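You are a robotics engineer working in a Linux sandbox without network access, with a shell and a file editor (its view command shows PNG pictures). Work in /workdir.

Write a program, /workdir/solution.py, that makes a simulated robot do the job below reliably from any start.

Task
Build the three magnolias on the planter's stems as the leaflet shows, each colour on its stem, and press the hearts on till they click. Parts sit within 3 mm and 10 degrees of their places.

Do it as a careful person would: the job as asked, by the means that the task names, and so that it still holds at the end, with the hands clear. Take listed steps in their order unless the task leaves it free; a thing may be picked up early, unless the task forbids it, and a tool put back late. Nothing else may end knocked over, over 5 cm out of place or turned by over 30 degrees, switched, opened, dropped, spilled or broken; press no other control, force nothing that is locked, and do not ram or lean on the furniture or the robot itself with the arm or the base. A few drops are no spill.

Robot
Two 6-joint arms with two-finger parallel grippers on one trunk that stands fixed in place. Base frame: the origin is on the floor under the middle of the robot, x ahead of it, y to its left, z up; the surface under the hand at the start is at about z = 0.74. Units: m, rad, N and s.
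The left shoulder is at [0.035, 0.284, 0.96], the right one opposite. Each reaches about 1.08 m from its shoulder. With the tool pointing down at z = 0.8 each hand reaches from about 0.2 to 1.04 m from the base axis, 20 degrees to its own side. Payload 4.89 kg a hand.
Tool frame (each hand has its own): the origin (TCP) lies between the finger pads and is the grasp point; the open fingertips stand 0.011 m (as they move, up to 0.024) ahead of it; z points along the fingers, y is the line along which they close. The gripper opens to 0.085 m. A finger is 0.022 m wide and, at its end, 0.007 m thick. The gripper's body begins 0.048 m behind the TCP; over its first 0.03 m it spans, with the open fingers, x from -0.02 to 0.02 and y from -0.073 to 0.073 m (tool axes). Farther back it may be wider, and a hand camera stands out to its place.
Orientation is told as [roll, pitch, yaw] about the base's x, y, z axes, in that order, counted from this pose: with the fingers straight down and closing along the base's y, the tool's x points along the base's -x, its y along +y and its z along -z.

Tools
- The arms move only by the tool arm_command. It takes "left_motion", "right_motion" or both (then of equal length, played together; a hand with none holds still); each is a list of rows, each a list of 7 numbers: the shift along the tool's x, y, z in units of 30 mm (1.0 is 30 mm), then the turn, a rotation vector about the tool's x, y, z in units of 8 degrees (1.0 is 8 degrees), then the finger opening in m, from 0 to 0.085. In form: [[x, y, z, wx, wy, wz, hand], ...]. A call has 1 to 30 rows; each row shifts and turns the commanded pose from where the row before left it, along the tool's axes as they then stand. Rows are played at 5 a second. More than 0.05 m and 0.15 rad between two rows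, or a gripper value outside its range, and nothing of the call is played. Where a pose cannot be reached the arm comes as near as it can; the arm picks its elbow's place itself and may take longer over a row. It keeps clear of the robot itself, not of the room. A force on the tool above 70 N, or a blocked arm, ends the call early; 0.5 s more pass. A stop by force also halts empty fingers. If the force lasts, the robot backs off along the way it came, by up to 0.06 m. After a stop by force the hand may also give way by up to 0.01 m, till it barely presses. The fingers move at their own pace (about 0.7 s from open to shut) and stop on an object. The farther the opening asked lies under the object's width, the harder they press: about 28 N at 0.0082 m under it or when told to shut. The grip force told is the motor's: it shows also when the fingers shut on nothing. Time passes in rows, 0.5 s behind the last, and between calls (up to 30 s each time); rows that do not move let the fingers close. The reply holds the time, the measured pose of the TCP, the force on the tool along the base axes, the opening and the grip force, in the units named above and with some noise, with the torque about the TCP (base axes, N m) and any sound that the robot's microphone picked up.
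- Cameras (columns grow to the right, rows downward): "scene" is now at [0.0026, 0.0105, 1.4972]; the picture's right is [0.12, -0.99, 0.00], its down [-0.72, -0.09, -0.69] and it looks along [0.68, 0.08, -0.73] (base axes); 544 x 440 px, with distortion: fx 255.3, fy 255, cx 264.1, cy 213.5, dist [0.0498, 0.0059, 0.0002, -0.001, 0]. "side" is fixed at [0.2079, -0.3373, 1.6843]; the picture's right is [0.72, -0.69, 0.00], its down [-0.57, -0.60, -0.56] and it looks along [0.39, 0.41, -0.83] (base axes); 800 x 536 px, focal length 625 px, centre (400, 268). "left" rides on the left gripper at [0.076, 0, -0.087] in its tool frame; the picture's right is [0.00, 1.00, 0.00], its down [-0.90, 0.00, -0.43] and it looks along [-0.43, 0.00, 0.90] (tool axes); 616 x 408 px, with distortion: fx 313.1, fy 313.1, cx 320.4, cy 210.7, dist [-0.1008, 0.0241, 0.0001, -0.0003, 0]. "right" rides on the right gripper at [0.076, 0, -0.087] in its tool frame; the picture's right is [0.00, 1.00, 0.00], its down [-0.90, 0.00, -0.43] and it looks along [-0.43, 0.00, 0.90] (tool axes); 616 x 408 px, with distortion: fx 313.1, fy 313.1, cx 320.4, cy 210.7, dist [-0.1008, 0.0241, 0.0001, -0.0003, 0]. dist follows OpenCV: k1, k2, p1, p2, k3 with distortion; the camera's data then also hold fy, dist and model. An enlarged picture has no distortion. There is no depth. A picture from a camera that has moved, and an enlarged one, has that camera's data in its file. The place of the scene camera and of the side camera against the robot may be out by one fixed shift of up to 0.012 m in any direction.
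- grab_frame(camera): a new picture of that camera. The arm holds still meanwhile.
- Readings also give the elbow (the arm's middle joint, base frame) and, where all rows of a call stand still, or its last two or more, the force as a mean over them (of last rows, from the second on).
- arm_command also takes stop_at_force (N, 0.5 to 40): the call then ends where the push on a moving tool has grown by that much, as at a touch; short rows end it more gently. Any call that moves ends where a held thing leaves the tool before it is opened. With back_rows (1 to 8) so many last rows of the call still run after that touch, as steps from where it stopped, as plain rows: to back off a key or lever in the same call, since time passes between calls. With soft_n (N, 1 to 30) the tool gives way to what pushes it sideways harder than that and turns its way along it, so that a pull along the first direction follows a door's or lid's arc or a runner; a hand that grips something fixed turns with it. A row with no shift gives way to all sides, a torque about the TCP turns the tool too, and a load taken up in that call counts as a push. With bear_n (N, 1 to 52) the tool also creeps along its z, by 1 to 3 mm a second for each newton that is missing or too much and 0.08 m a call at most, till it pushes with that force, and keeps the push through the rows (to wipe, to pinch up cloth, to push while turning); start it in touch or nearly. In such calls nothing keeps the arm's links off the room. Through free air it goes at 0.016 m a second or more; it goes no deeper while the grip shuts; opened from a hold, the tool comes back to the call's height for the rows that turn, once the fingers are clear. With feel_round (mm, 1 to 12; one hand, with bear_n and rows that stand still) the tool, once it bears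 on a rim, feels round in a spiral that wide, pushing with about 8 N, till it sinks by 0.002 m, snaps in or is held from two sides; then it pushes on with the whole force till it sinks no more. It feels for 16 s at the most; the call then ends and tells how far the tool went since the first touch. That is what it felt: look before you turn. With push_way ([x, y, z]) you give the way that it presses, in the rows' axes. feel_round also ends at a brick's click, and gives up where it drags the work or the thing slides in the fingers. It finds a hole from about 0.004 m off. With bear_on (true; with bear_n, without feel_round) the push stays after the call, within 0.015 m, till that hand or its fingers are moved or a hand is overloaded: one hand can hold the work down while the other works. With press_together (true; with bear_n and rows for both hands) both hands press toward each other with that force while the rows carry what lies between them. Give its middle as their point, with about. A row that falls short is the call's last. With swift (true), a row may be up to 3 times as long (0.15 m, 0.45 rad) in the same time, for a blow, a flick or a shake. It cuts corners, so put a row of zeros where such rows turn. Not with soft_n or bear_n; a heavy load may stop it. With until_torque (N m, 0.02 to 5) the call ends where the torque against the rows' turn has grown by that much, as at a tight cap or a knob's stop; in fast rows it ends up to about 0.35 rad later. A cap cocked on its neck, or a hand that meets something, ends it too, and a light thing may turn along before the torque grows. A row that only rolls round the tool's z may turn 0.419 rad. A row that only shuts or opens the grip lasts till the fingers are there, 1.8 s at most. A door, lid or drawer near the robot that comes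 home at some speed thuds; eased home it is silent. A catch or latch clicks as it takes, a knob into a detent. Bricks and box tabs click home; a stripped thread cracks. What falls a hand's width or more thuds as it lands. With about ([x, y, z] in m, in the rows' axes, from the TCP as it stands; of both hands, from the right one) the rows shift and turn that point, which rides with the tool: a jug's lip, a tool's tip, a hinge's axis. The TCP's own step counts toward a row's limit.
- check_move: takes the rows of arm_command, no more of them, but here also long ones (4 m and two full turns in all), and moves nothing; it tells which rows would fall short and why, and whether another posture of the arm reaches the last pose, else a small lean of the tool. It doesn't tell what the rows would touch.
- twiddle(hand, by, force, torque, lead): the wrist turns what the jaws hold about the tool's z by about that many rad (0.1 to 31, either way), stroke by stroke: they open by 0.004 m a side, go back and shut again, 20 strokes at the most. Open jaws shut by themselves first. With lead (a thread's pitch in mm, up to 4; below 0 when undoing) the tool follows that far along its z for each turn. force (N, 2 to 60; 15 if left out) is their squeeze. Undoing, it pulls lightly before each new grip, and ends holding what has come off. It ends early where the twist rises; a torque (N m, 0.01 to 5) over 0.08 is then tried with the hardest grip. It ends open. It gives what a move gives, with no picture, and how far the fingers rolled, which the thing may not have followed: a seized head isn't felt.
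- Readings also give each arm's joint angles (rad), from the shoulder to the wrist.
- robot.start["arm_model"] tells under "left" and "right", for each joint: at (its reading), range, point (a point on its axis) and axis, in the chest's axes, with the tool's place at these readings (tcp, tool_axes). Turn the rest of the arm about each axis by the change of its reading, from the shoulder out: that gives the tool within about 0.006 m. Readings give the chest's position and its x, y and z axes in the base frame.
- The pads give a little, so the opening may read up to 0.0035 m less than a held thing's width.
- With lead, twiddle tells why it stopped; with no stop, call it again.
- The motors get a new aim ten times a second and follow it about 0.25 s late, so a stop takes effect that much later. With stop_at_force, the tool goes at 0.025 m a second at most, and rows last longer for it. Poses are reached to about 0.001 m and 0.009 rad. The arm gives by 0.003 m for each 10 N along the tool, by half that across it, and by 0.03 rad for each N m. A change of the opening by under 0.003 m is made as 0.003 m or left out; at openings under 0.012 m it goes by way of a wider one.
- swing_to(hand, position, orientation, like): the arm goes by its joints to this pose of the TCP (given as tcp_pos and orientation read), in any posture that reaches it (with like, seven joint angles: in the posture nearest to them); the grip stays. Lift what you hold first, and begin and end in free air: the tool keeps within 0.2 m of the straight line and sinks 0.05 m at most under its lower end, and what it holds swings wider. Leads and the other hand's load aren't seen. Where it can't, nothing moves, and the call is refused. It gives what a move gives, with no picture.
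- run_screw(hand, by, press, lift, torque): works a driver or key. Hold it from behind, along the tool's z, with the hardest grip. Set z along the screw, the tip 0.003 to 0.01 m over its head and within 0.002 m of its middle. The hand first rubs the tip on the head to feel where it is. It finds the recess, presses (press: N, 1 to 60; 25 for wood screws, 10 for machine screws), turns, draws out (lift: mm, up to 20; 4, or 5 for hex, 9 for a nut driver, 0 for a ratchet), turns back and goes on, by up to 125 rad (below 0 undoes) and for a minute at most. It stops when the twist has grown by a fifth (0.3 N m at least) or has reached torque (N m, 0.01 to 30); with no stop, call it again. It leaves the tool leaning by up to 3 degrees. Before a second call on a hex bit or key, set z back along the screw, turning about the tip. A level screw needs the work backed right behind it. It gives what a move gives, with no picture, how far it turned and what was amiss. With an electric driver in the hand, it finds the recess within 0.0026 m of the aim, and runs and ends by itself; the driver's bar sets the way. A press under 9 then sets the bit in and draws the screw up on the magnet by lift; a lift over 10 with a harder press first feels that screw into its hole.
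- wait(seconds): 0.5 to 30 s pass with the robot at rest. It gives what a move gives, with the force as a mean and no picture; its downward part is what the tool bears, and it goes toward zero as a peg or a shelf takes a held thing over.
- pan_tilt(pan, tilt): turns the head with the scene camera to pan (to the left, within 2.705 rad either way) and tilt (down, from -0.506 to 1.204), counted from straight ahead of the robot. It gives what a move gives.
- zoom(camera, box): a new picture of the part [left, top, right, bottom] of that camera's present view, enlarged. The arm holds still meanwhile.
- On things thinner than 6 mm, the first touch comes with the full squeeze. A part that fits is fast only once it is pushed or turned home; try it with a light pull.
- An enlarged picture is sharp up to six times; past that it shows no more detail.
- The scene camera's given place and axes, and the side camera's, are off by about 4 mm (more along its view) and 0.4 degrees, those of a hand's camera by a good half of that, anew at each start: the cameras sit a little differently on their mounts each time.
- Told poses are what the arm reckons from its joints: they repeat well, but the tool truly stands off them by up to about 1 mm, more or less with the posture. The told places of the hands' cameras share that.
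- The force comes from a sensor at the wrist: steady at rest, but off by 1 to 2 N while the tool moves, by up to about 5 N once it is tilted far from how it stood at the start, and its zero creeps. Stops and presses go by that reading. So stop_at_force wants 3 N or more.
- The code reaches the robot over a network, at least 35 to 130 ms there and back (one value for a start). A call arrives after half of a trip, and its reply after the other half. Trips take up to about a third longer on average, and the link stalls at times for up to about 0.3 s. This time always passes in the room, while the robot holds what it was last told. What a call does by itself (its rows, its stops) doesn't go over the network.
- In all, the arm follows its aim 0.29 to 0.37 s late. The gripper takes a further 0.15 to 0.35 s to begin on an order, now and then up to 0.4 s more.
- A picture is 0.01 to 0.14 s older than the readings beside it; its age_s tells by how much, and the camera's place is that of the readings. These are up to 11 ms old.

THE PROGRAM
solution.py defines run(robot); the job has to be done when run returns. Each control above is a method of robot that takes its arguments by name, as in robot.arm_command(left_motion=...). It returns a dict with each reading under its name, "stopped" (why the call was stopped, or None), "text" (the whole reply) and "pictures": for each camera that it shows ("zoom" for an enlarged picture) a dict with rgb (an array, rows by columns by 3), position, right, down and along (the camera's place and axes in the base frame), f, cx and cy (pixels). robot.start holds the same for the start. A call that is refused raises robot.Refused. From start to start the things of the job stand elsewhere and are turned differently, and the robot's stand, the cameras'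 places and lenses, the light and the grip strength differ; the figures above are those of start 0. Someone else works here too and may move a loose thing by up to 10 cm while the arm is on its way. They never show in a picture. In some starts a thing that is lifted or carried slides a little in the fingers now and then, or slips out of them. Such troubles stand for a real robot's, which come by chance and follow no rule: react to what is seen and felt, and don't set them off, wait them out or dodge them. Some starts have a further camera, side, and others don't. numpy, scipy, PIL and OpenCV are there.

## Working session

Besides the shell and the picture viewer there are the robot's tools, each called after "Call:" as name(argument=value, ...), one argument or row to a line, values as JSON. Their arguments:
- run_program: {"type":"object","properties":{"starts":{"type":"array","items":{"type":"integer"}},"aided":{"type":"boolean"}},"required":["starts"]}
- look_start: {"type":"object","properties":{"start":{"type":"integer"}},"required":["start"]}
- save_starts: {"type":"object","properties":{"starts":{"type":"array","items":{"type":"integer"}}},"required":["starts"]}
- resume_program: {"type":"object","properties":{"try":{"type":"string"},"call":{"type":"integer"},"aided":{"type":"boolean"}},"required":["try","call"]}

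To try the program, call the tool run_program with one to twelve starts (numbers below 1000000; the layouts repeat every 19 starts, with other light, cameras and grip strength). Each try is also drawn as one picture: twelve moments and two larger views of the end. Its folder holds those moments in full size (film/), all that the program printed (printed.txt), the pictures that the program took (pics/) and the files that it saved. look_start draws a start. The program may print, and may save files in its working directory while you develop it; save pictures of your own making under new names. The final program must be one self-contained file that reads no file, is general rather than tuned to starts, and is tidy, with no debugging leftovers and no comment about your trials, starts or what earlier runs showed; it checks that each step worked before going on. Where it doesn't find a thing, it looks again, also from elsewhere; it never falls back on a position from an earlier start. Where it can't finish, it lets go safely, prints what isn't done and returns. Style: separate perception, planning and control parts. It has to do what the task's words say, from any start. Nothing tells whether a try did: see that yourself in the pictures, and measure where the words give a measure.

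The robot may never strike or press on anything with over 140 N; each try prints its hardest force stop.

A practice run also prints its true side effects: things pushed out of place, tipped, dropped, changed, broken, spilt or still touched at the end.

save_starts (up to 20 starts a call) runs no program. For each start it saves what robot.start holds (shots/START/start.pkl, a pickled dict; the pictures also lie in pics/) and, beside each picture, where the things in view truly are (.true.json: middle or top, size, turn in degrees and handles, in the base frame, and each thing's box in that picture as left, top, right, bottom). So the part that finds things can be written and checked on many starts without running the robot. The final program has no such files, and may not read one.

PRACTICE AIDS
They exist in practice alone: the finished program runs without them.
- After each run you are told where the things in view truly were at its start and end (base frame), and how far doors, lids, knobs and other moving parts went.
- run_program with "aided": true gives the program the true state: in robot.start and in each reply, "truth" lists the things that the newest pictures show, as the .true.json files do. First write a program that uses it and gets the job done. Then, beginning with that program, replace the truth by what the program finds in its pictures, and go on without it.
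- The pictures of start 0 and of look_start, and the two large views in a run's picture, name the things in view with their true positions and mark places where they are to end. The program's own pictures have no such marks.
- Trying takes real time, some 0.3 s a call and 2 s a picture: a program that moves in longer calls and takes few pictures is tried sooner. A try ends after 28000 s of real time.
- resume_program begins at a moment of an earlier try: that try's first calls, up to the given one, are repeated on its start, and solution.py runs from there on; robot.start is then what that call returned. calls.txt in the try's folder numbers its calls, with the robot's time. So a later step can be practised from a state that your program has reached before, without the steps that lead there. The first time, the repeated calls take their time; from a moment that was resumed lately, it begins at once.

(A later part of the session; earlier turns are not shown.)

```bash
cd /workdir && cat src/d_survey.py src/d_stray.py src/g_ctl.py
```

```text
# ======================================================================================
# Perception: the whole table
# ======================================================================================

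CELL = 0.01
CELLS = grid(np.arange(0.2, 1.35, CELL), np.arange(-0.8, 1.1, CELL)).reshape(-1, 190, 2)


def cells_at(height):
    return np.dstack([CELLS, np.full(CELLS.shape[:2], height)])


def box_corners(size):
    return grid([-0.5, 0.5], [-0.5, 0.5], [0.0, 1.0]) * size


def leaflet_corners():
    """Its frame stands in the middle of the sheet's lower edge, with y pointing to the back."""
    section = [(0, 0), (LEAFLET_HEIGHT * np.tan(LEAFLET_LEAN), LEAFLET_HEIGHT), (LEAFLET_DEPTH, 0)]
    return np.array([(side * LEAFLET_WIDTH / 2, y, z) for side in (-1, 1) for y, z in section])


def contrast_in(pictures, colour, inner, outer, least):
    """How much more the inner points show a colour than the outer ones, over all pictures."""
    contrasts, seen = zip(*(picture.contrast(colour, inner, outer) for picture in pictures))
    return weighted(np.concatenate(contrasts, -1), np.concatenate(seen, -1), least)


def times_seen(pictures, colour, points):
    """In how many pictures each point shows a colour, and in how many it is in sight."""
    shown, seen = np.array([picture.read(colour, points) for picture in pictures]).transpose(1, 0, 2, 3)
    return np.sum((shown > 0.6) & (seen > 0.9), 0), np.sum(seen > 0.9, 0)


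def fit_planter(pictures, start):
    """The site near start where the planter's grass fits the pictures best, and how well."""
    long, short = np.linspace(-0.48, 0.48, 25), np.linspace(-0.35, 0.35, 8)
    edge = np.r_[grid(long, [-0.5, 0.5], [1.0]), grid([-0.5, 0.5], short, [1.0])] * GRASS_SIZE
    normal = np.r_[grid(0 * long, [-1, 1], [0]), grid([-1, 1], 0 * short, [0])]
    inner, outer = (np.concatenate([edge + side * d * normal for d in (2 * MM, 6 * MM)]) for side in (-1, 1))

    def score(sites):
        return contrast_in(pictures, "grass", stood(inner, sites), stood(outer, sites), len(inner) / 2)

    shifts = grid(np.arange(-0.07, 0.071, 0.005), np.arange(-0.015, 0.016, 0.005), [0.0]) @ turn_about_z(start[2]).T
    start, _ = best_of(score, np.concatenate([start + shifts + (0, 0, turn * DEG) for turn in (-6, -3, 0, 3, 6)]))
    site, match = climb(score, start, (3 * MM, 3 * MM, 1.5 * DEG), 5)
    return Site(*site), match


def find_planter(pictures, before=None):
    """The planter, or None. Its ends are told apart by the stems' heights, or by how it stood before."""
    shown, seen = times_seen(pictures, "grass", cells_at(TABLE + GRASS_SIZE[2]))
    grass = ndimage.binary_opening(shown > 0.3 * seen, np.ones((3, 3)))
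    labels, count = ndimage.label(ndimage.binary_dilation(grass, iterations=4))
    if count == 0:
        return None
    patch = CELLS[grass & (labels == np.argmax(np.bincount(labels[grass])))]
    length = np.linalg.eigh(np.cov(patch.T))[1][:, 1]
    site, match = fit_planter(pictures, (*patch.mean(0), np.arctan2(length[1], length[0])))
    if match < 0.25:
        return None
    short, _, medium = STEMS
    heights = np.linspace(short.top + 4 * MM, medium.top - 4 * MM, 8) - TABLE

    def medium_pin_shown(turned):
        total = 0.0
        for picture in pictures:
            pin = turned.point(grid([medium.along], [0.0], heights))
            aside = unit(np.cross(pin - picture.view.position, UP))[:, None] * MM
            shown = [picture.read("green", pin[:, None] + aside * np.arange(a, b)[:, None])[0].max(1)
                     for a, b in ((-4, 5), (-14, -8), (9, 15))]
            total += np.sum(np.maximum(shown[0] - np.maximum(shown[1], shown[2]), 0))
        return total

    ways = site, Site(site.x, site.y, wrap(site.turn + np.pi))
    return max(ways, key=lambda way: np.cos(way.turn - before.turn) if before else medium_pin_shown(way))


def find_leaflet(pictures, planter):
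    """The leaflet's stand nearest to the planter, found where its sheet meets the table, or None."""
    lower = grid(np.linspace(-0.48, 0.48, 20) * LEAFLET_WIDTH, [0.0], [0.0])
    up_sheet = np.array([0, np.tan(LEAFLET_LEAN), 1])
    sides = np.array([(side * LEAFLET_WIDTH / 2, 0, 0) + up_sheet * z
                      for side in (-1, 1) for z in np.linspace(0.01, 0.08, 6)])
    inward = np.r_[np.tile(unit(up_sheet), (len(lower), 1)), -np.sign(sides) * (1, 0, 0)]
    outward = np.r_[np.tile((0, -1, 0), (len(lower), 1)), -inward[len(lower):]]
    edge = np.r_[lower, sides]

    def score(sites, offsets):
        inner, outer = (stood(np.concatenate([edge + d * way for d in offsets]), sites) for way in (inward, outward))
        readings = [(p.read("white", inner), p.read("table", outer)) for p in pictures]
        agree = np.concatenate([paper[0] * table[0] for paper, table in readings], -1)
        seen = np.concatenate([paper[1] * table[1] for paper, table in readings], -1)
        return weighted(agree, seen, inner.shape[1])

    guesses = grid(planter.x + np.arange(0.04, 0.42, 0.015), planter.y + np.arange(-0.2, 0.21, 0.025),
                   np.arange(-115, -64, 5) * DEG)
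    start, _ = best_of(partial(score, offsets=[12 * MM]), guesses)
    site, match = climb(partial(score, offsets=np.array([2, 5, 12]) * MM), start, (5 * MM, 10 * MM, 2 * DEG))
    return Site(*site) if match > 0.3 else None


def merged(parts):
    """One part for each place where some were seen: the one that fitted best."""
    kept = []
    for part in sorted(parts, key=lambda part: (part.kind is HEART, -part.match)):
        if all(spacing(part.middle, other.middle) > 0.6 * max(part.kind.radius, other.kind.radius) + 8 * MM
               for other in kept):
            kept.append(part)
    return kept


@dataclass
class Scene:
    """What is known of the table."""
    planter: Site
    leaflet: Site
    parts: list = field(default_factory=list)       # the loose ones
    built: set = field(default_factory=set)         # (kind, stem) of the others
    usable: np.ndarray = None       # cells where the table is bare but for loose parts
    clutter: np.ndarray = None      # for each cell and height, how far off unknown things are

    @property
    def count(self):
        return len(self.parts) + len(self.built)

    @property
    def complete(self):
        """Whether all parts are accounted for, and no heart among them was a doubtful sight."""
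        return self.count == len(ALL_BUILT) and all(part.match > PLAIN_HEART for part in self.parts if part.kind is HEART)

    def mask_fixtures(self, picture):
        """The picture without the printed and the mirrored parts, and without the built ones."""
        picture = copy(picture)
        picture.clear = picture.clear.copy()
        picture.hide(self.planter.point(box_corners(PLANTER_SIZE + (4 * MM, 4 * MM, 0))))
        if self.leaflet:
            picture.hide(self.leaflet.point(leaflet_corners()))
        circle = turn_about_z(np.arange(12) * 30 * DEG)[:, :, 0]
        for kind, stem in self.built:
            foot = self.seat(kind, stem)
            picture.hide(np.r_[foot + circle * kind.radius, foot + circle * kind.radius + UP * kind.height])
        return picture

    def seat(self, kind, stem):
        """Where the foot of a part belongs on a stem."""
        return self.planter.point((stem.along, 0, stem.collar + kind.seat - TABLE))

    def turn_on(self, kind, stem):
        return self.planter.turn + kind.turns[stem.index] * DEG

    def map_table(self, pictures):
        """Finds the bare table, and bounds the height of whatever else stands on it."""
        cells = cells_at(TABLE)
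        bare = times_seen(pictures, "table", cells)[0] > 0
        for part in self.parts:
            bare |= np.linalg.norm(CELLS - part.middle[:2], axis=2) < part.kind.radius + 0.02
        labels, _ = ndimage.label(ndimage.binary_opening(bare, np.ones((2, 2))))
        self.usable = labels == 1 + np.argmax(np.bincount(labels.ravel(), minlength=2)[1:])
        top = np.zeros(bare.shape, np.uint8)
        cv2.fillConvexPoly(top, cv2.convexHull(np.argwhere(self.usable)[:, ::-1].astype(np.int32)), 1)
        known = np.all(abs(self.planter.local(cells)[..., :2]) < PLANTER_SIZE[:2] / 2 + 0.05, axis=-1)
        if self.leaflet:
            x, y = self.leaflet.local(cells)[..., :2].transpose(2, 0, 1)
            known |= (abs(x) < LEAFLET_WIDTH / 2 + 0.02) & (y > -0.02)
        standing = ndimage.binary_opening(ndimage.binary_erosion(top, iterations=2) & ~bare & ~known, np.ones((2, 2)))
        empty = np.ones(bare.shape + (45,), bool)
        empty[0, 0, 0] = False
        for level in range(0, 14 if self.leaflet else 28, 2):
            empty[standing, level:level + 3] = False
            standing &= times_seen(pictures, "table", cells_at(TABLE + (level + 2) * CELL))[0] == 0
        self.clutter = (ndimage.distance_transform_edt(empty) - 1) * CELL


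# ======================================================================================
# Perception: parts that have fallen and may lie anyhow
# ======================================================================================

SEARCH_RADIUS = 0.25


def bore_map(picture, colour):
    """How much each pixel looks like the dark bore in a hub's greenish face, amid petals of a colour."""
    light, best = log_colours(picture.view.rgb, 0.7)[2], 0
    for radius in (3, 4, 6, 9):
        ring = cv2.circle(np.zeros((2 * radius + 1,) * 2, np.uint8), (radius, radius), radius, 1)
        greenish = cv2.filter2D(picture.soft["hub"], -1, ring / ring.sum())
        best = np.maximum(best, np.clip(cv2.erode(light, ring) - light, 0, 0.8) * greenish ** 2)
    return soften(best * picture.clear, 1.0) * np.minimum(soften(picture.masks[colour], 18) / 0.25, 1)


def marked_places(pictures, maps, near):
    """The places round one where peaks of the pictures' maps agree, the best first."""
    places = []
    for picture, marks in zip(pictures, maps):
        peaks = np.argwhere((marks == ndimage.maximum_filter(marks, 11)) & (marks > 0.02))
        for row, column in sorted(peaks, key=lambda peak: -marks[tuple(peak)])[:15]:
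            points = picture.view.position + np.arange(0.08, 0.65, MM)[:, None] * picture.view.ray((column, row))
            votes = sum(np.sqrt(sample(other, p.view.project(points)[None])[0]) for p, other in zip(pictures, maps))
            votes *= (points[:, 2] > TABLE) & (points[:, 2] < STEMS[1].top + 0.04)
            places.append((votes.max(), points[np.argmax(votes)]))
    return [place for votes, place in sorted(places, key=lambda place: -place[0])
            if votes > 0 and spacing(place, near) < SEARCH_RADIUS]


def all_turns(petals, step):
    """Axes of a ring that is tilted every way, and turned to every place of its petals."""
    index = np.arange(int(4 * np.pi / step ** 2))
    tilts, ways = np.arccos(1 - 2 * (index + 0.5) / len(index)), index * np.pi * (3 - np.sqrt(5))
    return np.concatenate([Rotation.from_euler("ZYZ", np.c_[ways, tilts, turn - ways]).as_matrix()
                           for turn in np.arange(0, 2 * np.pi / petals, step)])


def fit_stray_ring(pictures, kind, colour, face):
    """The ring, tilted any way, that best fits the pictures with the visible face of its hub at a place."""
    edge, normal = OUTLINES[kind][:, 1::2]
    outward = turn_about_z(np.arange(16) * 22.5 * DEG)[:, :, 0]
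    toward_cameras = np.mean([picture.view.position for picture in pictures], 0) - face
    edges = {blur: [Edges(picture.view, face, 0.8 * blur) for picture in pictures] for blur in (MM, 2.5 * MM)}

    def feet(faces, axes):
        return faces - axes[:, :, 2] * HUB_HEIGHT * (axes[:, :, 2] @ toward_cameras > 0)[:, None]

    def score(faces, axes, blur):
        points, normals, radial = (vectors @ axes.transpose(0, 2, 1) for vectors in (edge, normal, outward))
        points, total = points + feet(faces, axes)[:, None], 0.0
        for picture, view in zip(pictures, edges[blur]):
            (inside, seen), (outside, _) = (picture.read(colour, points + side * blur * normals) for side in (-1.5, 1.5))
            total += weighted(2 * inside - outside, seen, len(edge) / 2) + view.strength(points, normals)
            total += view.strength(faces[:, None] + HUB_RADIUS * radial, radial) / 2
        return total / len(pictures)

    def refined(axes, shift, turn):
        def nudged(changes):
            return face + changes[:, 3:] @ np.eye(len(shift), 3), Rotation.from_rotvec(changes[:, :3]).as_matrix() @ axes

        change, match = climb(lambda changes: score(*nudged(changes), MM), np.zeros(3 + len(shift)), [turn] * 3 + shift, 4)
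        faces, turned = nudged(change[None])
        return Part(kind, colour, feet(faces, turned)[0], turned[0], match)

    starts, fits = all_turns(kind.petals, 10 * DEG), []
    scores = np.concatenate([score(face[None], some, 2.5 * MM) for some in np.array_split(starts, 8)])
    for _ in range(8):
        axes = starts[np.argmax(scores)]
        scores[starts[:, :, 2] @ axes[:, 2] > np.cos(20 * DEG)] = -np.inf
        fits.append(refined(axes, [], 4 * DEG))
    return refined(max(fits, key=lambda fit: fit.match).axes, [0.8 * MM] * 3, 2 * DEG)


def find_again(pictures, part, scene):
    """Where a part is now, from pictures of its last place taken from several sides. None if they do not show it."""
    if part.kind is HEART:
        hearts = [heart for picture in pictures for heart in find_parts(scene.mask_fixtures(picture), (HEART,))
                  if heart.match > PLAIN_HEART and spacing(heart.middle, part.foot) < SEARCH_RADIUS
                  and all(spacing(heart.middle, other.middle) > 0.015 for other in scene.parts)]
        return max(hearts, key=lambda heart: heart.match, default=None)
    hubs = [other.foot + other.axes[:, 2] * HUB_HEIGHT * (not other.upside_down) for other in scene.parts]
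    hubs += [scene.seat(kind, stem) + UP * HUB_HEIGHT for kind, stem in scene.built]
    fits = []
    for place in marked_places(pictures, [bore_map(picture, part.colour) for picture in pictures], part.foot):
        if len(fits) < 6 and all(np.linalg.norm(place - hub) > 9 * MM for hub in hubs):
            fits.append(fit_stray_ring(pictures, part.kind, part.colour, place))
            hubs.append(place)
    ring = max((fit for fit in fits if fit.match > 2.5), key=lambda fit: fit.match, default=None)
    if ring and ring.upright:
        ring.foot, ring.axes = np.r_[ring.foot[:2], TABLE], turn_about_z(ring.turn)
    return ring


# ======================================================================================
# Control
# ======================================================================================

TOUCH = 4.0             # N: a touch that ends a careful move
PRESS = 18.0            # N: the push that clicks a heart home


class Mishap(Exception):
    """A step did not go as planned."""


class Arm:
    """Moves one arm, works its fingers and takes pictures with its camera."""

    def __init__(self, robot, name):
        self.robot, self.name, self.reply = robot, name, robot.start
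        self.reach = Reach(robot.start["arm_model"][name], np.array(robot.start["chest position"]))
        self.aim = np.zeros(6)
        self.aim = self.pose
        self.opening = WIDE_OPEN
        self.camera_error = np.zeros(3)
        self.lens = robot.start["pictures"][name]
        view, tool = View(self.lens), tool_axes(self.aim)
        self.mount = (view.position - self.aim[:3]) @ tool, view.axes @ tool

    @property
    def pose(self):
        axes = Rotation.from_euler("xyz", self.reply[self.name + "_orientation"]).as_matrix() @ FINGERS_DOWN
        return pose_of(np.array(self.reply[self.name + "_tcp_pos"]), axes, self.aim[5])

    @property
    def gap(self):
        return self.reply[self.name + "_finger_gap"]

    @property
    def holds_something(self):
        return self.opening == 0 and self.gap > 0.009

    @property
    def heard_click(self):
        return any(line.startswith("heard") and ("snap" in line or "click" in line)
                   for line in self.reply["text"].splitlines())

    def play(self, poses, **options):
        """Goes through poses, one for each row. False if the robot stopped on the way."""
        for first in range(0, len(poses), 30):
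            path = np.array([self.aim, *poses[first:first + 30]])
            axes = tool_axes(path)
            shifts = np.einsum("nij,ni->nj", axes[:-1], np.diff(path[:, :3], axis=0))
            turns = Rotation.from_matrix(axes[:-1].transpose(0, 2, 1) @ axes[1:]).as_rotvec()
            rows = np.c_[shifts / 0.03, turns / (8 * DEG), np.full(len(shifts), self.opening)]
            self.reply = self.robot.arm_command(**{self.name + "_motion": rows.tolist()}, **options)
            self.aim = path[-1]
            if self.reply["stopped"]:
                passed = between(path, 0.2 * MM, 0.2 * DEG)
                self.aim = passed[np.argmin(np.linalg.norm((passed - self.pose) * (1, 1, 1, 0.1, 0.1, 0.1), axis=1))]
                return False
        return True

    def off_aim(self):
        """How far the tool stands from its aim, a turn counted at the length of the tool."""
        return np.linalg.norm((self.pose - self.aim) * (1, 1, 1, 0.15, 0.15, 0.15))

    def travel(self, waypoints, opening=None):
        """Moves through free air, with a short rest at each corner."""
        self.opening = self.opening if opening is None else opening
        for attempt in range(3):
            corners = [self.aim, *waypoints[-1 if attempt else 0:]]
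            poses = [pose for a, b in zip(corners[:-1], corners[1:]) for pose in (*between([a, b], 0.045, 7.5 * DEG), b)]
            if not self.play(poses):
                self.aim = self.pose
                raise Mishap(f"the {self.name} arm was stopped: {self.reply['stopped']}")
            arrived = self.off_aim() < 2.5 * MM
            self.aim = self.aim + (self.pose - self.aim) * (0.15 if arrived else 1)
            if arrived:
                return
        raise Mishap(f"the {self.name} arm did not get where it was sent")

    def rise(self, length, way=UP):
        """Draws the tool straight back."""
        self.play(between([self.aim, shifted(self.aim, way * length)], 0.015, 1))

    def advance(self, length, slow, way=-UP, force=TOUCH):
        """Moves the tool straight on, slowly over the last stretch. True if it touched something."""
        corner, end = (shifted(self.aim, way * step) for step in (max(length - slow, 0), length))
        return not self.play([*between([self.aim, corner], 5 * MM, 1), *between([corner, end], 1.2 * MM, 1)],
                             stop_at_force=force)

    def lower(self, height, slow_from, force=TOUCH):
        """Lowers the TCP to a height, slowly from another on. True if it touched something."""
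        return self.advance(self.aim[2] - height, slow_from - height, -UP, force)

    def set_fingers(self, opening):
        self.opening = opening
        self.play([self.aim, self.aim])

    def trim(self, in_tool, target):
        """Brings a point of the tool right over a target.

        The joints move in steps, the wrist's being the finest at the tool, so the wrist does it.
        """
        for _ in range(3):
            pose = self.pose
            error = (target - pose[:3] - tool_axes(pose) @ in_tool) * (1, 1, 0)
            if np.linalg.norm(error) < 0.35 * MM:
                return
            axes = tool_axes(self.aim)
            wrist = np.array([0, 0, -self.reach.tool_length])
            lever = axes @ (in_tool - wrist)
            turned = Rotation.from_rotvec(np.cross(UP, error) / lever[2]).as_matrix() @ axes
            self.play([pose_of(self.aim[:3] + (axes - turned) @ wrist, turned, self.aim[5])])

    def feel_for_hole(self, force):
        """Bears down and feels round till what the fingers hold sinks onto a pin."""
        self.play([self.aim, self.aim], bear_n=force, feel_round=4, push_way=(-UP @ tool_axes(self.aim)).tolist())
        self.aim = self.pose

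    def shot(self):
        """A whole picture from the hand."""
        picture = self.robot.grab_frame(camera=self.name)["pictures"][self.name]
        view = View(picture, tool_axes(self.pose) @ self.camera_error)
        return Picture(view, finger_hulls(self.pose, np.clip(self.gap, 0, WIDE_OPEN)))

    def close_up(self, point, times=6.0):
        """An enlarged view of a point."""
        pose, tool = self.pose, tool_axes(self.pose)
        right, down, along = self.mount[1] @ tool.T
        whole = View({**self.lens, "position": pose[:3] + tool @ self.mount[0],
                      "right": right, "down": down, "along": along}, tool @ self.camera_error)
        half = whole.size / times / 2
        middle = np.clip(whole.project(point), half, whole.size - half)
        reply = self.robot.zoom(camera=self.name, box=[*(middle - half).tolist(), *(middle + half).tolist()])
        return View(reply["pictures"]["zoom"], tool @ self.camera_error)


def grasp(arm, part, grip):
    """From over a part, takes it and lifts it. Returns how it sits in the hand, and the fingers' gap."""
    tcp, way_out = grip.pose_for(part.foot, part.axes, arm.reach)[:3], part.way_out
    if arm.advance((arm.aim[:3] - tcp) @ way_out, 2.5 * MM, -way_out) and (arm.pose[:3] - tcp) @ way_out > 2 * MM:
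        raise Mishap(f"the fingers met something over the {part.kind.name}")
    arm.set_fingers(0)
    if not 0.012 < arm.gap < grip.opening - 3 * MM:
        arm.set_fingers(grip.opening)
        raise Mishap(f"the fingers did not get hold of the {part.kind.name}")
    held, gap = Grip.of(part, arm.pose, grip.opening), arm.gap
    middle = held.foot + held.axes[:, 2] * part.kind.height / 2
    arm.rise(PICK_LIFT, way_out)
    return replace(held, foot=held.foot - middle * (0, 1, 0)), gap


def set_down(arm, grip, height):
    """From over a place on the table, lowers the held part's foot to its height there and lets go."""
    if lower_part(arm, grip, height - 3 * MM, height + 5 * MM, TOUCH - 1) > height + 15 * MM:
        raise Mishap(f"something is in the way of the {grip.kind.name}")
    let_go(arm, grip, PICK_LIFT)


def let_go(arm, grip, lift):
    arm.rise(0.4 * MM)
    arm.set_fingers(grip.opening)
    arm.rise(lift)


def foot_height(pose, grip):
    return (pose[:3] + tool_axes(pose) @ grip.foot)[2]


def lower_part(arm, grip, height, slow_from, force):
    """Lowers the held part's foot to a height. Returns the height that it got to."""
    above = arm.aim[2] - foot_height(arm.aim, grip)
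    arm.lower(height + above, slow_from + above, force)
    if not arm.holds_something:
        raise Mishap(f"the {grip.kind.name} has left the fingers")
    return foot_height(arm.pose, grip)


def thread(arm, grip, stem):
    """From just over a pin, gets the held ring onto it."""
    for force in (TOUCH, 2 * TOUCH):
        if lower_part(arm, grip, stem.top - 6 * MM, stem.top + 5 * MM, force) < stem.top - 3 * MM:
            return
    arm.feel_for_hole(2 * TOUCH)
    if foot_height(arm.pose, grip) > stem.top - 2 * MM:
        raise Mishap(f"the {grip.kind.name} did not find its pin")


def slide_home(arm, grip, stem):
    """Slides the held ring down its pin till it rests on its seat."""
    seat = stem.collar + grip.kind.seat
    for force in TOUCH * np.array([1, 1.5, 2, 2.5, 2.5]):
        over_seat = lower_part(arm, grip, seat - 5 * MM, seat + 3 * MM, force) - seat
        if over_seat < 3 * MM:
            break
    if abs(over_seat) > 3 * MM:
        raise Mishap(f"the {grip.kind.name} did not come to rest on its seat")


def press_home(arm, grip, stem):
    """From just over a pin, presses the held heart onto it till it clicks."""
    seat = stem.collar + HEART.seat
    for force in (PRESS, 1.5 * PRESS):
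        height = lower_part(arm, grip, seat - force * 0.3 * MM - MM, stem.top + 5 * MM, force)
        if height > stem.top - 2 * MM and not arm.heard_click:
            arm.rise(2 * MM)
            arm.feel_for_hole(PRESS)
        if arm.heard_click:
            return
    raise Mishap("the heart did not click")


def seat_and_let_go(arm, grip, stem):
    (press_home if grip.kind is HEART else slide_home)(arm, grip, stem)
    let_go(arm, grip, PIN_LENGTH - grip.kind.seat + STEM_LIFT + 0.01)


def reseat(arm, grip, stem, foot, turn):
    """From over a stem, takes the part on it again, turns it and seats it. True if that worked."""
    height = foot[2] + arm.aim[2] - foot_height(arm.aim, grip)
    arm.lower(height + 15 * MM, height + 15 * MM)
    arm.trim(grip.foot, foot)
    arm.lower(height, height + 3 * MM)
    arm.set_fingers(0)
    try:
        if grip.kind is not HEART:
            arm.rise(3 * MM)
            axes = turn_about_z(turn) @ tool_axes(arm.aim)
            end = pose_of(arm.aim[:3] + (tool_axes(arm.aim) - axes) @ grip.foot, axes, arm.aim[5])
            arm.play(between([arm.aim, end], 1, 2 * DEG))
        seat_and_let_go(arm, grip, stem)
    except Mishap:
        let_go(arm, grip, PIN_LENGTH + STEM_LIFT)
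        return False
    return True
```

```bash
cd /workdir && cat src/e0_body.py src/e_kin.py src/f_plan.py
```

```text
# ======================================================================================
# Planning
# ======================================================================================

FINGERTIP, FINGER_WIDTH, WIDE_OPEN = 24.3 * MM, 22 * MM, 0.085
CAMERA = np.array([0.076, 0.0, -0.087])
LEAST_ROOM, TRAVEL_ROOM, AMPLE_ROOM = 2 * MM, 20 * MM, 25 * MM
PICK_LIFT, STEM_LIFT = 45 * MM, 20 * MM
DETOUR_COST = 4.0


def finger_spheres(opening):
    """Rows (x, y, z, radius), in the tool's frame, of spheres along the finger on the +y side."""
    half, pivot = opening / 2, np.array([0.0306, -0.0836])
    swing = np.arccos((half - 0.0049) / 0.0571)
    joint = pivot + 0.0571 * heading(swing)[:2]
    knuckle = pivot + 0.0318 * heading(swing - 56.2 * DEG)[:2]
    end = joint[1] + 0.0515
    chain = [(half + 0.0035, end - 0.005, 0.006), (half + 0.004, end - 0.018, 0.007), (half + 0.007, end - 0.032, 0.008),
             (half + 0.014, end - 0.044, 0.009)]
    chain += [(*(joint + share * (knuckle - joint)), 0.009) for share in np.linspace(0, 1, 4)]
    chain += [(joint[0] - 0.022, joint[1] - 0.008, 0.013)]
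    return np.array([(x, y, z, radius) for y, z, radius in chain for x in (-0.0065, 0.0065)])


def hand_spheres(opening):
    """Centres, in the tool's frame, and radii of spheres that cover the hand and its camera."""
    finger = finger_spheres(opening)
    body = [(0, -0.017, -0.085, 0.031), (0, 0.017, -0.085, 0.031), (0, 0, -0.115, 0.042), (0, 0, -0.15, 0.042),
            (0, 0, -0.19, 0.046), (0.079, 0, -0.095, 0.024), (0.05, 0, -0.112, 0.018), (-0.043, 0, -0.102, 0.025)]
    spheres = np.r_[finger, finger * (1, -1, 1, 1), body]
    return spheres[:, :3], spheres[:, 3]


def finger_hulls(pose, opening):
    """For each finger, points whose hull holds it."""
    spheres = finger_spheres(opening)
    corners = (spheres[:, None, :3] + spheres[:, None, 3:] * grid(*[(-0.9, 0.9)] * 3)).reshape(-1, 3)
    return [corners * (1, side, 1) @ tool_axes(pose).T + pose[:3] for side in (-1, 1)]
class Reach:
    """One arm's inverse kinematics, in the elbow-up posture that it starts in."""

    ELBOW_RESERVE = 5 * MM
    WRIST_RANGE = 166 * DEG

    def __init__(self, model, chest):
        points, side = np.array(model["point"]) + chest, np.array(model["axis"][1])
        planar = points - np.outer(points @ side, side)
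        tcp, fingers = np.array(model["tcp"]) + chest, np.array(model["tool_axes"][2])
        self.shoulder = np.r_[points[0, :2], points[1, 2]]
        self.upper_arm = np.linalg.norm(planar[3] - planar[1])
        self.forearm = np.linalg.norm(planar[4] - planar[3])
        self.offset = (points[5] - points[0]) @ side
        self.wrist_link = abs((points[6] - points[5]) @ model["axis"][5])
        self.tool_length = (tcp - points[5]) @ fingers

    def bearing(self, points):
        """Heading of the arm's plane when the wrist is over these points."""
        level = np.asarray(points)[..., :2] - self.shoulder[:2]
        radius = np.maximum(np.linalg.norm(level, axis=-1), 2 * abs(self.offset))
        return np.arctan2(level[..., 1], level[..., 0]) - np.arcsin(self.offset / radius)

    def solve(self, poses, axes):
        """For many poses: the reach to spare (below zero: out of reach), and the joints' places."""
        fingers = axes[:, :, 2]
        wrist = poses[:, :3] - self.tool_length * fingers
        bearing = self.bearing(wrist)
        side = np.stack([-np.sin(bearing), np.cos(bearing), 0 * bearing], 1)
        link = unit(np.cross(fingers, side))
        knuckle = wrist - self.wrist_link * link
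        forearm_end = knuckle - self.offset * side
        span = np.linalg.norm(forearm_end - self.shoulder, axis=1)
        along = (forearm_end - self.shoulder) / span[:, None]
        ahead = (span ** 2 + self.upper_arm ** 2 - self.forearm ** 2) / (2 * span)
        rise = np.sqrt(np.maximum(self.upper_arm ** 2 - ahead ** 2, 0))
        elbow = self.shoulder + ahead[:, None] * along + rise[:, None] * np.cross(along, side)
        roll = np.arctan2(-np.sum(axes[:, :, 1] * link, 1), -np.sum(axes[:, :, 0] * link, 1))
        roll = poses[:, 5] - bearing + wrap(roll - poses[:, 5] + bearing)
        usable = (abs(roll) < self.WRIST_RANGE) & (abs(np.sum(fingers * side, 1)) < 0.85) & (span > 0.28)
        spare = np.where(usable, self.upper_arm + self.forearm - self.ELBOW_RESERVE - span, -1.0)
        return spare, (wrist, knuckle, forearm_end, elbow)


class Obstacles:
    """The room's things as upright cylinders, flat-sided blocks and a map of unknown clutter."""

    def __init__(self, scene, without=None, built=None):
        """Leaves out the loose part or stem that the hand is to work on, and cuts down what a stray lies on."""
        columns = [(*part.middle[:2], max(part.kind.radius, part.kind.height / 2), TABLE,
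                    part.middle[2] + part.kind.radius if part.stray else TABLE + part.kind.height)
                   for part in scene.parts if part is not without]
        for stem in STEMS:
            if stem is not without:
                columns.append((*scene.seat(LEAF, stem)[:2], 6 * MM, TABLE, stem.top))
        for kind, stem in scene.built if built is None else built:
            if stem is not without:
                x, y, z = scene.seat(kind, stem)
                columns.append((x, y, kind.radius, z, z + kind.height))
        self.columns = np.array(columns)
        stray = isinstance(without, Part) and without.stray
        for column in self.columns if stray else ():
            radius, low, high = column[2:]
            if 0.02 < radius and spacing(column, without.foot) < radius + 0.02 and low < without.foot[2] + 5 * MM:
                column[4] = min(high, without.foot[2] - 5 * MM)
        solids = [scene.planter.point(box_corners(PLANTER_SIZE - stray * 3 * MM * UP))]
        if scene.leaflet:
            solids.append(scene.leaflet.point(leaflet_corners()))
        self.blocks = [np.unique(ConvexHull(corners).equations.round(5), axis=0) for corners in solids]
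        self.clutter = scene.clutter

    def distance(self, points):
        """From each point to the nearest thing other than the table."""
        x, y, radius, low, high = self.columns.T
        aside = np.hypot(points[..., 0, None] - x, points[..., 1, None] - y) - radius
        above = np.maximum(points[..., 2, None] - high, low - points[..., 2, None])
        nearest = np.hypot(np.maximum(aside, 0), np.maximum(above, 0)).min(-1)
        for faces in self.blocks:
            nearest = np.minimum(nearest, (points @ faces[:, :3].T + faces[:, 3]).max(-1))
        index = (points.reshape(-1, 3) - (*CELLS[0, 0], TABLE)).T / CELL
        clutter = ndimage.map_coordinates(self.clutter, index, order=1, cval=1.0).reshape(nearest.shape)
        return np.minimum(nearest, clutter)

    def clearance(self, reach, poses, opening, load=None, reserve=0.0):
        """The free room round the arm at each pose, up to a limit; below zero where it is out of reach."""
        axes = tool_axes(poses)
        spare, (wrist, knuckle, forearm_end, elbow) = reach.solve(poses, axes)
        centres, radii = hand_spheres(opening)
        off_table = centres[:, 2] < -0.04
        if load is not None:
            centres, radii = np.r_[centres, load[0]], np.r_[radii, load[1]]
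            off_table = np.r_[off_table, np.ones(len(load[1]), bool)]
        forearm = [forearm_end + share * (elbow - forearm_end) for share in (0, 0.2, 0.4)]
        points = np.concatenate([centres @ axes.transpose(0, 2, 1) + poses[:, None, :3],
                                 np.stack([wrist, knuckle, *forearm], 1)], 1)
        radii, off_table = np.r_[radii, [0.065] * 5], np.r_[off_table, [True] * 5]
        room = np.full(len(poses), -1.0)
        near = points[spare > reserve]
        if len(near):
            table = np.where(off_table, near[..., 2] - TABLE + 6 * MM, 1.0)
            room[spare > reserve] = (np.minimum(self.distance(near), table) - radii).min(1)
        return np.minimum(room, AMPLE_ROOM)


@dataclass(frozen=True, eq=False)
class Grip:
    """How a part sits in the hand: its foot and axes in the tool's frame."""
    kind: Kind
    foot: np.ndarray
    axes: np.ndarray
    opening: float
    cost: float = 0.0

    @classmethod
    def of(cls, part, pose, opening, cost=0.0):
        tool = tool_axes(pose)
        return cls(part.kind, (part.foot - pose[:3]) @ tool, tool.T @ part.axes, opening, cost)

    def pose_for(self, foot, axes, reach):
        """The tool's pose that puts the part's foot there, with those axes."""
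        tool = axes @ self.axes.T
        tcp = foot - tool @ self.foot
        return pose_of(tcp, tool, reach.bearing(tcp - reach.tool_length * tool[:, 2]))

    def spheres(self):
        """Spheres, in the tool's frame, that cover the part."""
        kind = self.kind
        rim = turn_about_z(np.arange(12 if kind.petals else 0) * 30 * DEG)[:, :, 0] * (kind.radius - 11 * MM)
        centres = np.r_[[UP * 0.01], rim + UP * (kind.height - 8 * MM)]
        return centres @ self.axes.T + self.foot, np.full(len(centres), 13 * MM)


def upright_grip(part, yaw, pitch):
    """From above, on a ring's hub or on a standing heart, with the lower corner of a finger's end
    kept off the petals."""
    kind, tilt = part.kind, abs(pitch)
    corner = FINGER_WIDTH / 2 - 4 * MM * min(tilt / (15 * DEG), 1)
    point = part.foot + UP * (kind.finger_height + corner * np.tan(tilt) - 2 * MM * np.sin(tilt))
    in_tool = (-np.sign(pitch) * (FINGER_WIDTH / 2 - corner / np.cos(tilt)), 0, FINGERTIP)
    return Grip.of(part, pose_at(point, yaw, pitch, in_tool), kind.opening, (tilt / (12 * DEG)) ** 2 + 3 * (tilt > 0))


def lying_grip(part, twist, pitch):
    """On a lying heart, with the fingers' ends just off the table; untwisted, they close across it."""
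    off_centre = 5.5 * MM * np.sin(abs(pitch))
    depth = HEART.radius - 1.1 * MM - (FINGER_WIDTH / 2 - off_centre) * np.sin(abs(pitch))
    in_tool = (-np.sign(pitch) * off_centre, 0, FINGERTIP - depth / np.cos(pitch))
    opening = HEART.opening + 6 * MM * min(2 * abs(np.sin(twist)), 1)
    cost = abs(np.sin(twist)) + 2 * abs(np.sin(2 * twist)) + abs(pitch) / (30 * DEG)
    return Grip.of(part, pose_at(part.middle, part.turn + twist, pitch, in_tool), opening, cost)


def tipping_grip(part, yaw, pitch):
    """Aslant on a heart that stands on its head, so that it can be laid on its side."""
    depth = (HEART.height / 2 - 1.1 * MM - FINGER_WIDTH / 2 * np.sin(abs(pitch))) / np.cos(pitch)
    return Grip.of(part, pose_at(part.middle, yaw, pitch, (0, 0, FINGERTIP - depth)), HEART.opening)


def petal_grip(part, petal, pitch):
    """Aslant across one petal of a ring that has turned over, so that it can be tipped back."""
    edge = OUTLINES[part.kind][0]
    radius, half_width, rise = max(edge[:len(edge) // part.kind.petals], key=lambda point: point[1])
    turn = turn_about_z(2 * np.pi * petal / part.kind.petals)
    over_table = (part.foot + part.axes @ turn @ (radius, 0, rise))[2] - TABLE
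    bite = min((over_table - 1.1 * MM) / (np.sin(abs(pitch)) + np.cos(pitch)), 5 * MM)
    level = Part(part.kind, part.colour, np.zeros(3), np.diag([1, -1, -1]) @ turn.T)
    in_tool = (-np.sign(pitch) * (FINGER_WIDTH / 2 - bite), 0, FINGERTIP - bite)
    pose = pose_at((radius, 0, -rise), np.pi * (pitch < 0), pitch, in_tool)
    return Grip.of(level, pose, 2 * half_width + 9 * MM, 0.0 if bite > 2 * MM else np.inf)


def resting_frames(part, grip, place, upright):
    """Feet and axes that a part in this grip can be given at a place, turned every way.

    With upright, it stands there; a ring that has turned over is set on its edge so that it falls on
    its foot. Otherwise such a ring stays on its head, and a heart lies on its side.
    """
    turns = turn_about_z(np.arange(12) * 30 * DEG)
    if upright and part.overturned:
        hinge = unit(np.cross(-grip.foot @ grip.axes, UP))
        tipped = [Rotation.from_rotvec(hinge * tilt * DEG).as_matrix() for tilt in (55, 65, 75)]
        return [(place - UP * (OUTLINES[part.kind][0] @ axes[2]).min(), turn @ axes) for axes in tipped for turn in turns]
    axis, fingers = part.axes[:, 2], part.axes @ grip.axes[2]
    if part.stray:
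        wanted = -UP if part.overturned else UP
    else:
        wanted = UP if upright else unit((-fingers if part.upside_down else axis) * (1, 1, 0))
    axes = turns @ swing(axis, wanted) @ part.axes
    return list(zip(resting(part.kind, np.tile(place, (12, 1)), axes), axes))


@dataclass(frozen=True, eq=False)
class Move:
    """One arm takes a part and brings it to a stem, or to another place on the table."""
    arm: str
    grip: Grip
    foot: np.ndarray
    axes: np.ndarray
    stem: Stem = None


class Planner:
    """Chooses the arm, the grip, the places and the ways."""

    PITCHES = np.array([0, -6, -10, -14, -18, -22, -26]) * DEG

    def __init__(self, scene, reaches):
        self.scene, self.reaches = scene, reaches

    def costs(self, arm, obstacles, options, lift):
        """What each option (grip, foot, axes) costs for coming straight there from a lift away."""
        if not options:
            return np.zeros(0)
        reach = self.reaches[arm]
        poses = np.array([grip.pose_for(foot, axes, reach) for grip, foot, axes in options])
        opening = max(grip.opening for grip, _, _ in options)
        room = np.min([obstacles.clearance(reach, poses + np.r_[share * lift, 0, 0, 0], opening, reserve=6 * MM)
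                       for share in (0, 0.5, 1)], axis=0)
        twist = abs(poses[:, 5] - reach.bearing(poses[:, :3]))
        return np.where(room > LEAST_ROOM, 12 * (1 - room / AMPLE_ROOM) ** 2 + (twist / (100 * DEG)) ** 2, np.inf)

    def pick_costs(self, arm, part, grips, built=None):
        obstacles = Obstacles(self.scene, part, built)
        options = [(grip, part.foot, part.axes) for grip in grips]
        return self.costs(arm, obstacles, options, part.way_out * PICK_LIFT) + [grip.cost for grip in grips]

    def grips(self, arm, part, stand_up=False):
        """The ways to take a part; with stand_up, those that let it be stood on its foot."""
        if part.overturned:
            return [petal_grip(part, petal, pitch * DEG) for petal in range(part.kind.petals)
                    for pitch in ((-45, -38, 45, 52, 60) if stand_up else (-25, -10, 10, 25))]
        if part.stray:
            level = replace(part, axes=swing(part.axes[:, 2], UP) @ part.axes)
            return [upright_grip(level, yaw * DEG, pitch * DEG)
                    for yaw in range(0, 360, 15) for pitch in (0, -10, 10, -18, 18, -26, 26)]
        if stand_up:
            return [lying_grip(part, twist * DEG, pitch * DEG) for twist, pitches in ((0, (45, 52, 60)), (180, (-45, -38)))
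                    for pitch in pitches if part.lying]
        if part.lying:
            return [lying_grip(part, twist * DEG, pitch * DEG)
                    for twist in range(0, 360, 10) for pitch in (0, -7, 7, -15, 15, -25, 25, -40, 40)]
        yaws = self.reaches[arm].bearing(part.foot) + np.arange(-135, 136, 15) * DEG
        if part.upside_down:
            return [tipping_grip(part, yaw, pitch * DEG) for yaw in yaws for pitch in (-45, -38, 45, 52)]
        steep = np.array([] if part.kind.petals else [-38, 38, 50]) * DEG
        return [upright_grip(part, yaw, pitch) for yaw in yaws for pitch in (*self.PITCHES, *steep)]

    def to_stem(self, part, stem, built=None):
        """The cheapest move that takes an upright part straight to its stem, with its cost."""
        seat, best = self.scene.seat(part.kind, stem), (np.inf, None)
        lift = UP * (stem.top - seat[2] + STEM_LIFT)
        obstacles = Obstacles(self.scene, stem, built)
        for arm, reach in self.reaches.items():
            placed = Part(part.kind, part.colour, seat, turn_about_z(self.scene.turn_on(part.kind, stem)))
            grips = [upright_grip(placed, reach.bearing(seat) + twist * DEG, pitch)
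                     for twist in range(-90, 91, 10) for pitch in self.PITCHES]
            put_costs = self.costs(arm, obstacles, [(grip, seat, placed.axes) for grip in grips], lift)
            turns = part.kind.petals or 12
            choices = [(replace(grips[i], axes=grips[i].axes @ turn_about_z(2 * np.pi * k / turns)),
                        placed.axes @ turn_about_z(2 * np.pi * k / turns), put_costs[i])
                       for i in np.argsort(put_costs + [grip.cost for grip in grips])[:40]
                       if np.isfinite(put_costs[i]) for k in range(turns)]
            if choices:
                totals = self.pick_costs(arm, part, [grip for grip, _, _ in choices], built) + [c for _, _, c in choices]
                grip, axes, _ = choices[np.argmin(totals)]
                if totals.min() < best[0]:
                    best = totals.min(), Move(arm, grip, seat, axes, stem)
        return best

    def free_places(self, part, count=10):
        """Places on the table with room for a part, well within reach and away from the flowers."""
        scene, cells = self.scene, cells_at(TABLE)
        room = ndimage.distance_transform_edt(scene.usable) * CELL - 0.015
        room = np.minimum(room, Obstacles(scene, part, ALL_BUILT).distance(cells + UP * 0.005)) - part.kind.radius
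        from_stems = np.min([np.linalg.norm(cells - scene.seat(LEAF, stem) * (1, 1, 0) - UP * TABLE, axis=2)
                             for stem in STEMS], axis=0)
        far = np.max([np.linalg.norm(CELLS - reach.shoulder[:2], axis=2) for reach in self.reaches.values()], axis=0)
        cost = (np.maximum(0.07 - room, 0) / 0.02) ** 2 + (np.maximum(0.2 - from_stems, 0) / 0.04) ** 2
        cost += (np.maximum(far - 0.78, 0) / 0.06) ** 2 + np.linalg.norm(CELLS - part.foot[:2], axis=2) / 0.3
        cost[(room < 8 * MM) | (CELLS[..., 0] < 0.4)] = np.inf
        places = []
        while len(places) < count and np.isfinite(cost.min()):
            places.append(cells[np.unravel_index(np.argmin(cost), cost.shape)])
            cost[np.linalg.norm(cells - places[-1], axis=2) < 0.05] = np.inf
        return places

    def to_table(self, part, stand_up):
        """Moves that set a part down elsewhere, the better places first, each with its cost."""
        obstacles, held = Obstacles(self.scene, part), {}
        for arm in self.reaches:
            grips = self.grips(arm, part, stand_up)
            costs = self.pick_costs(arm, part, grips)
            held[arm] = {grips[i]: costs[i] for i in np.argsort(costs)[:6] if np.isfinite(costs[i])}
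        for place in self.free_places(part) if any(held.values()) else ():
            moves = []
            for arm, choices in held.items():
                options = [(grip, *frame) for grip in choices
                           for frame in resting_frames(part, grip, place, part.upright or stand_up)]
                costs = self.costs(arm, obstacles, options, UP * PICK_LIFT) + [choices[grip] for grip, _, _ in options]
                moves += [(cost, Move(arm, *option)) for cost, option in zip(costs, options) if np.isfinite(cost)]
            yield sorted(moves, key=lambda move: move[0])

    def stand_up_cost(self, part):
        return min(self.pick_costs(arm, part, self.grips(arm, part, True)).min() for arm in self.reaches)

    def by_table(self, part, stem, stand_up, built=None):
        """The cheapest move to a place on the table from which the part can go on, with its cost."""
        best, tried = (np.inf, None), 0
        for rank, moves in enumerate(self.to_table(part, stand_up)):
            stays_lying = not stand_up and (part.overturned if part.stray else not part.upright)
            for cost, move in moves[:24 if stays_lying else 1]:
                moved = Part(part.kind, part.colour, move.foot, move.axes)
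                if moved.stray and not stays_lying:
                    moved.foot, moved.axes = np.r_[move.foot[:2], TABLE], np.eye(3)
                ahead = Planner(replace(self.scene, parts=[p for p in self.scene.parts if p is not part]), self.reaches)
                cost += rank + (ahead.stand_up_cost(moved) if stays_lying else ahead.to_stem(moved, stem, built)[0])
                if cost < best[0]:
                    best = cost, move
            tried += np.isfinite(best[0])
            if tried == 3:
                break
        return best

    def next_move(self, part, stem):
        """The next move on a part's way to its stem, or None if no arm can make one."""
        cost, move = self.to_stem(part, stem) if part.upright else self.by_table(part, stem, True)
        handiest = min(self.pick_costs(arm, part, self.grips(arm, part)).min() for arm in self.reaches)
        if move is None or self.pick_costs(move.arm, part, [move.grip])[0] > handiest + DETOUR_COST:
            detour_cost, detour = self.by_table(part, stem, False)
            if detour_cost + DETOUR_COST < cost or move is None:
                return detour
        return move

    def is_hemmed_in(self, part):
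        """Whether the finished flowers will make a part harder to take than it is now."""
        now, later = (min(self.pick_costs(arm, part, self.grips(arm, part), built).min() for arm in self.reaches)
                      for built in (None, ALL_BUILT))
        return later > now + 2

    def move_aside(self, part):
        """A move to open table; a part is stood up on the way if that can be done with ease."""
        ways = [self.by_table(part, STEMS[1], False, ALL_BUILT)]
        if part.lying or part.overturned:
            cost, move = self.by_table(part, STEMS[1], True, ALL_BUILT)
            ways.append((cost - DETOUR_COST, move))
        return min(ways, key=lambda way: way[0])[1]

    def put_away(self, arm, part, grip):
        """Where to set down a part that is in the hand already, or None."""
        obstacles = Obstacles(self.scene, part)
        for place in self.free_places(part, 30):
            options = [(grip, *frame) for frame in resting_frames(part, grip, place, part.upright)]
            costs = self.costs(arm, obstacles, options, UP * PICK_LIFT)
            if np.isfinite(costs.min()):
                return Move(arm, *options[np.argmin(costs)])
        return None

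    def look_poses(self, arm, point, distance, like, shifts=(0.0,), without=None):
        """Poses that show a point between the open fingers, turned as nearly as may be like a pose.

        There is one for each shift to the side, or none at all if the arm cannot see the point.
        """
        reach, obstacles = self.reaches[arm], Obstacles(self.scene, without)
        lean = like[3:5] @ heading(like[5] + np.pi / 2)[:2]
        pitch = lean if -30 * DEG < lean < 0 else 0.0
        options = grid(np.arange(-180, 181, 15) * DEG, np.array([0, -6, 6, -12, -18, -25]) * DEG, [1.0, 1.3, 0.75])
        poses = np.array([[pose_at(point, like[5] + turn, pitch + tip, (0, shift, distance * scale))
                           for shift in shifts] for turn, tip, scale in options]).reshape(-1, 6)
        cameras = poses[:, :3] + tool_axes(poses) @ CAMERA
        shares = np.linspace(0.1, 0.9, 12)[:, None]
        sight = obstacles.distance(point + shares * (cameras - point)[:, None]).min(1)
        steep = unit(cameras - point)[:, 2] > np.cos(58 * DEG)
        fine = (obstacles.clearance(reach, poses, WIDE_OPEN) > 4 * LEAST_ROOM) & steep
        cost = abs(options[:, 0]) + 4 * abs(options[:, 1]) + 2 * abs(options[:, 2] - 1)
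        cost += 4 * np.maximum(1 - sight.reshape(len(options), -1).min(1) / 0.012, 0)
        cost[~fine.reshape(len(options), -1).all(1)] = np.inf
        return poses.reshape(len(options), -1, 6)[np.argmin(cost)] if np.isfinite(cost.min()) else ()

    def within_reach(self, arm, pose):
        """The pose, drawn in toward the shoulder as far as the arm needs."""
        reach = self.reaches[arm]
        inward = unit(np.r_[reach.shoulder[:2] - pose[:2], 0, 0, 0, 0])
        poses = pose + np.arange(0, 0.4, 0.01)[:, None] * inward
        return poses[np.argmax(reach.solve(poses, tool_axes(poses))[0] > 4 * MM)]

    def route(self, arm, start, goal, opening, load=None, without=None):
        """Waypoints of a free way between two poses, or None."""
        reach, obstacles = self.reaches[arm], Obstacles(self.scene, without)

        def raised(pose, height, back=0.0):
            inward = unit(np.r_[reach.shoulder[:2] - pose[:2], 0])
            return self.within_reach(arm, shifted(pose, UP * max(height - pose[2], 0) + back * inward))

        def is_free(waypoints, room, growth):
            """Near its ends, a way needs no more room than the ends themselves have."""
            poses = between(waypoints, 0.012, 5 * DEG)
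            needed = [at_end - 2 * MM + growth * np.linalg.norm(poses[:, :2] - end[:2], axis=1)
                      for end, at_end in zip((start, goal), ends)]
            return np.all(obstacles.clearance(reach, poses, opening, load) >= np.minimum(np.minimum(*needed), room))

        ends = np.maximum(obstacles.clearance(reach, np.array([start, goal]), opening, load), -0.02)
        ways = [[start, goal]]
        for height in np.arange(min(start[2], goal[2]) + 0.04, 1.16, 0.04):
            for back in (0.0, 0.08, 0.2):
                up, down = raised(start, height, back), raised(goal, height, back)
                ways += [[start, up, goal], [start, down, goal], [start, up, down, goal]]
                if back:
                    ways.append([start, raised(start, height), up, down, raised(goal, height), goal])
        ways.sort(key=lambda way: sum(np.linalg.norm(b[:3] - a[:3]) + 0.03 for a, b in zip(way[:-1], way[1:])))
        return next((way for room, growth in ((TRAVEL_ROOM, 0.2), (3 * LEAST_ROOM, 0.05))
                     for way in ways if is_free(way, room, growth)), None)
```

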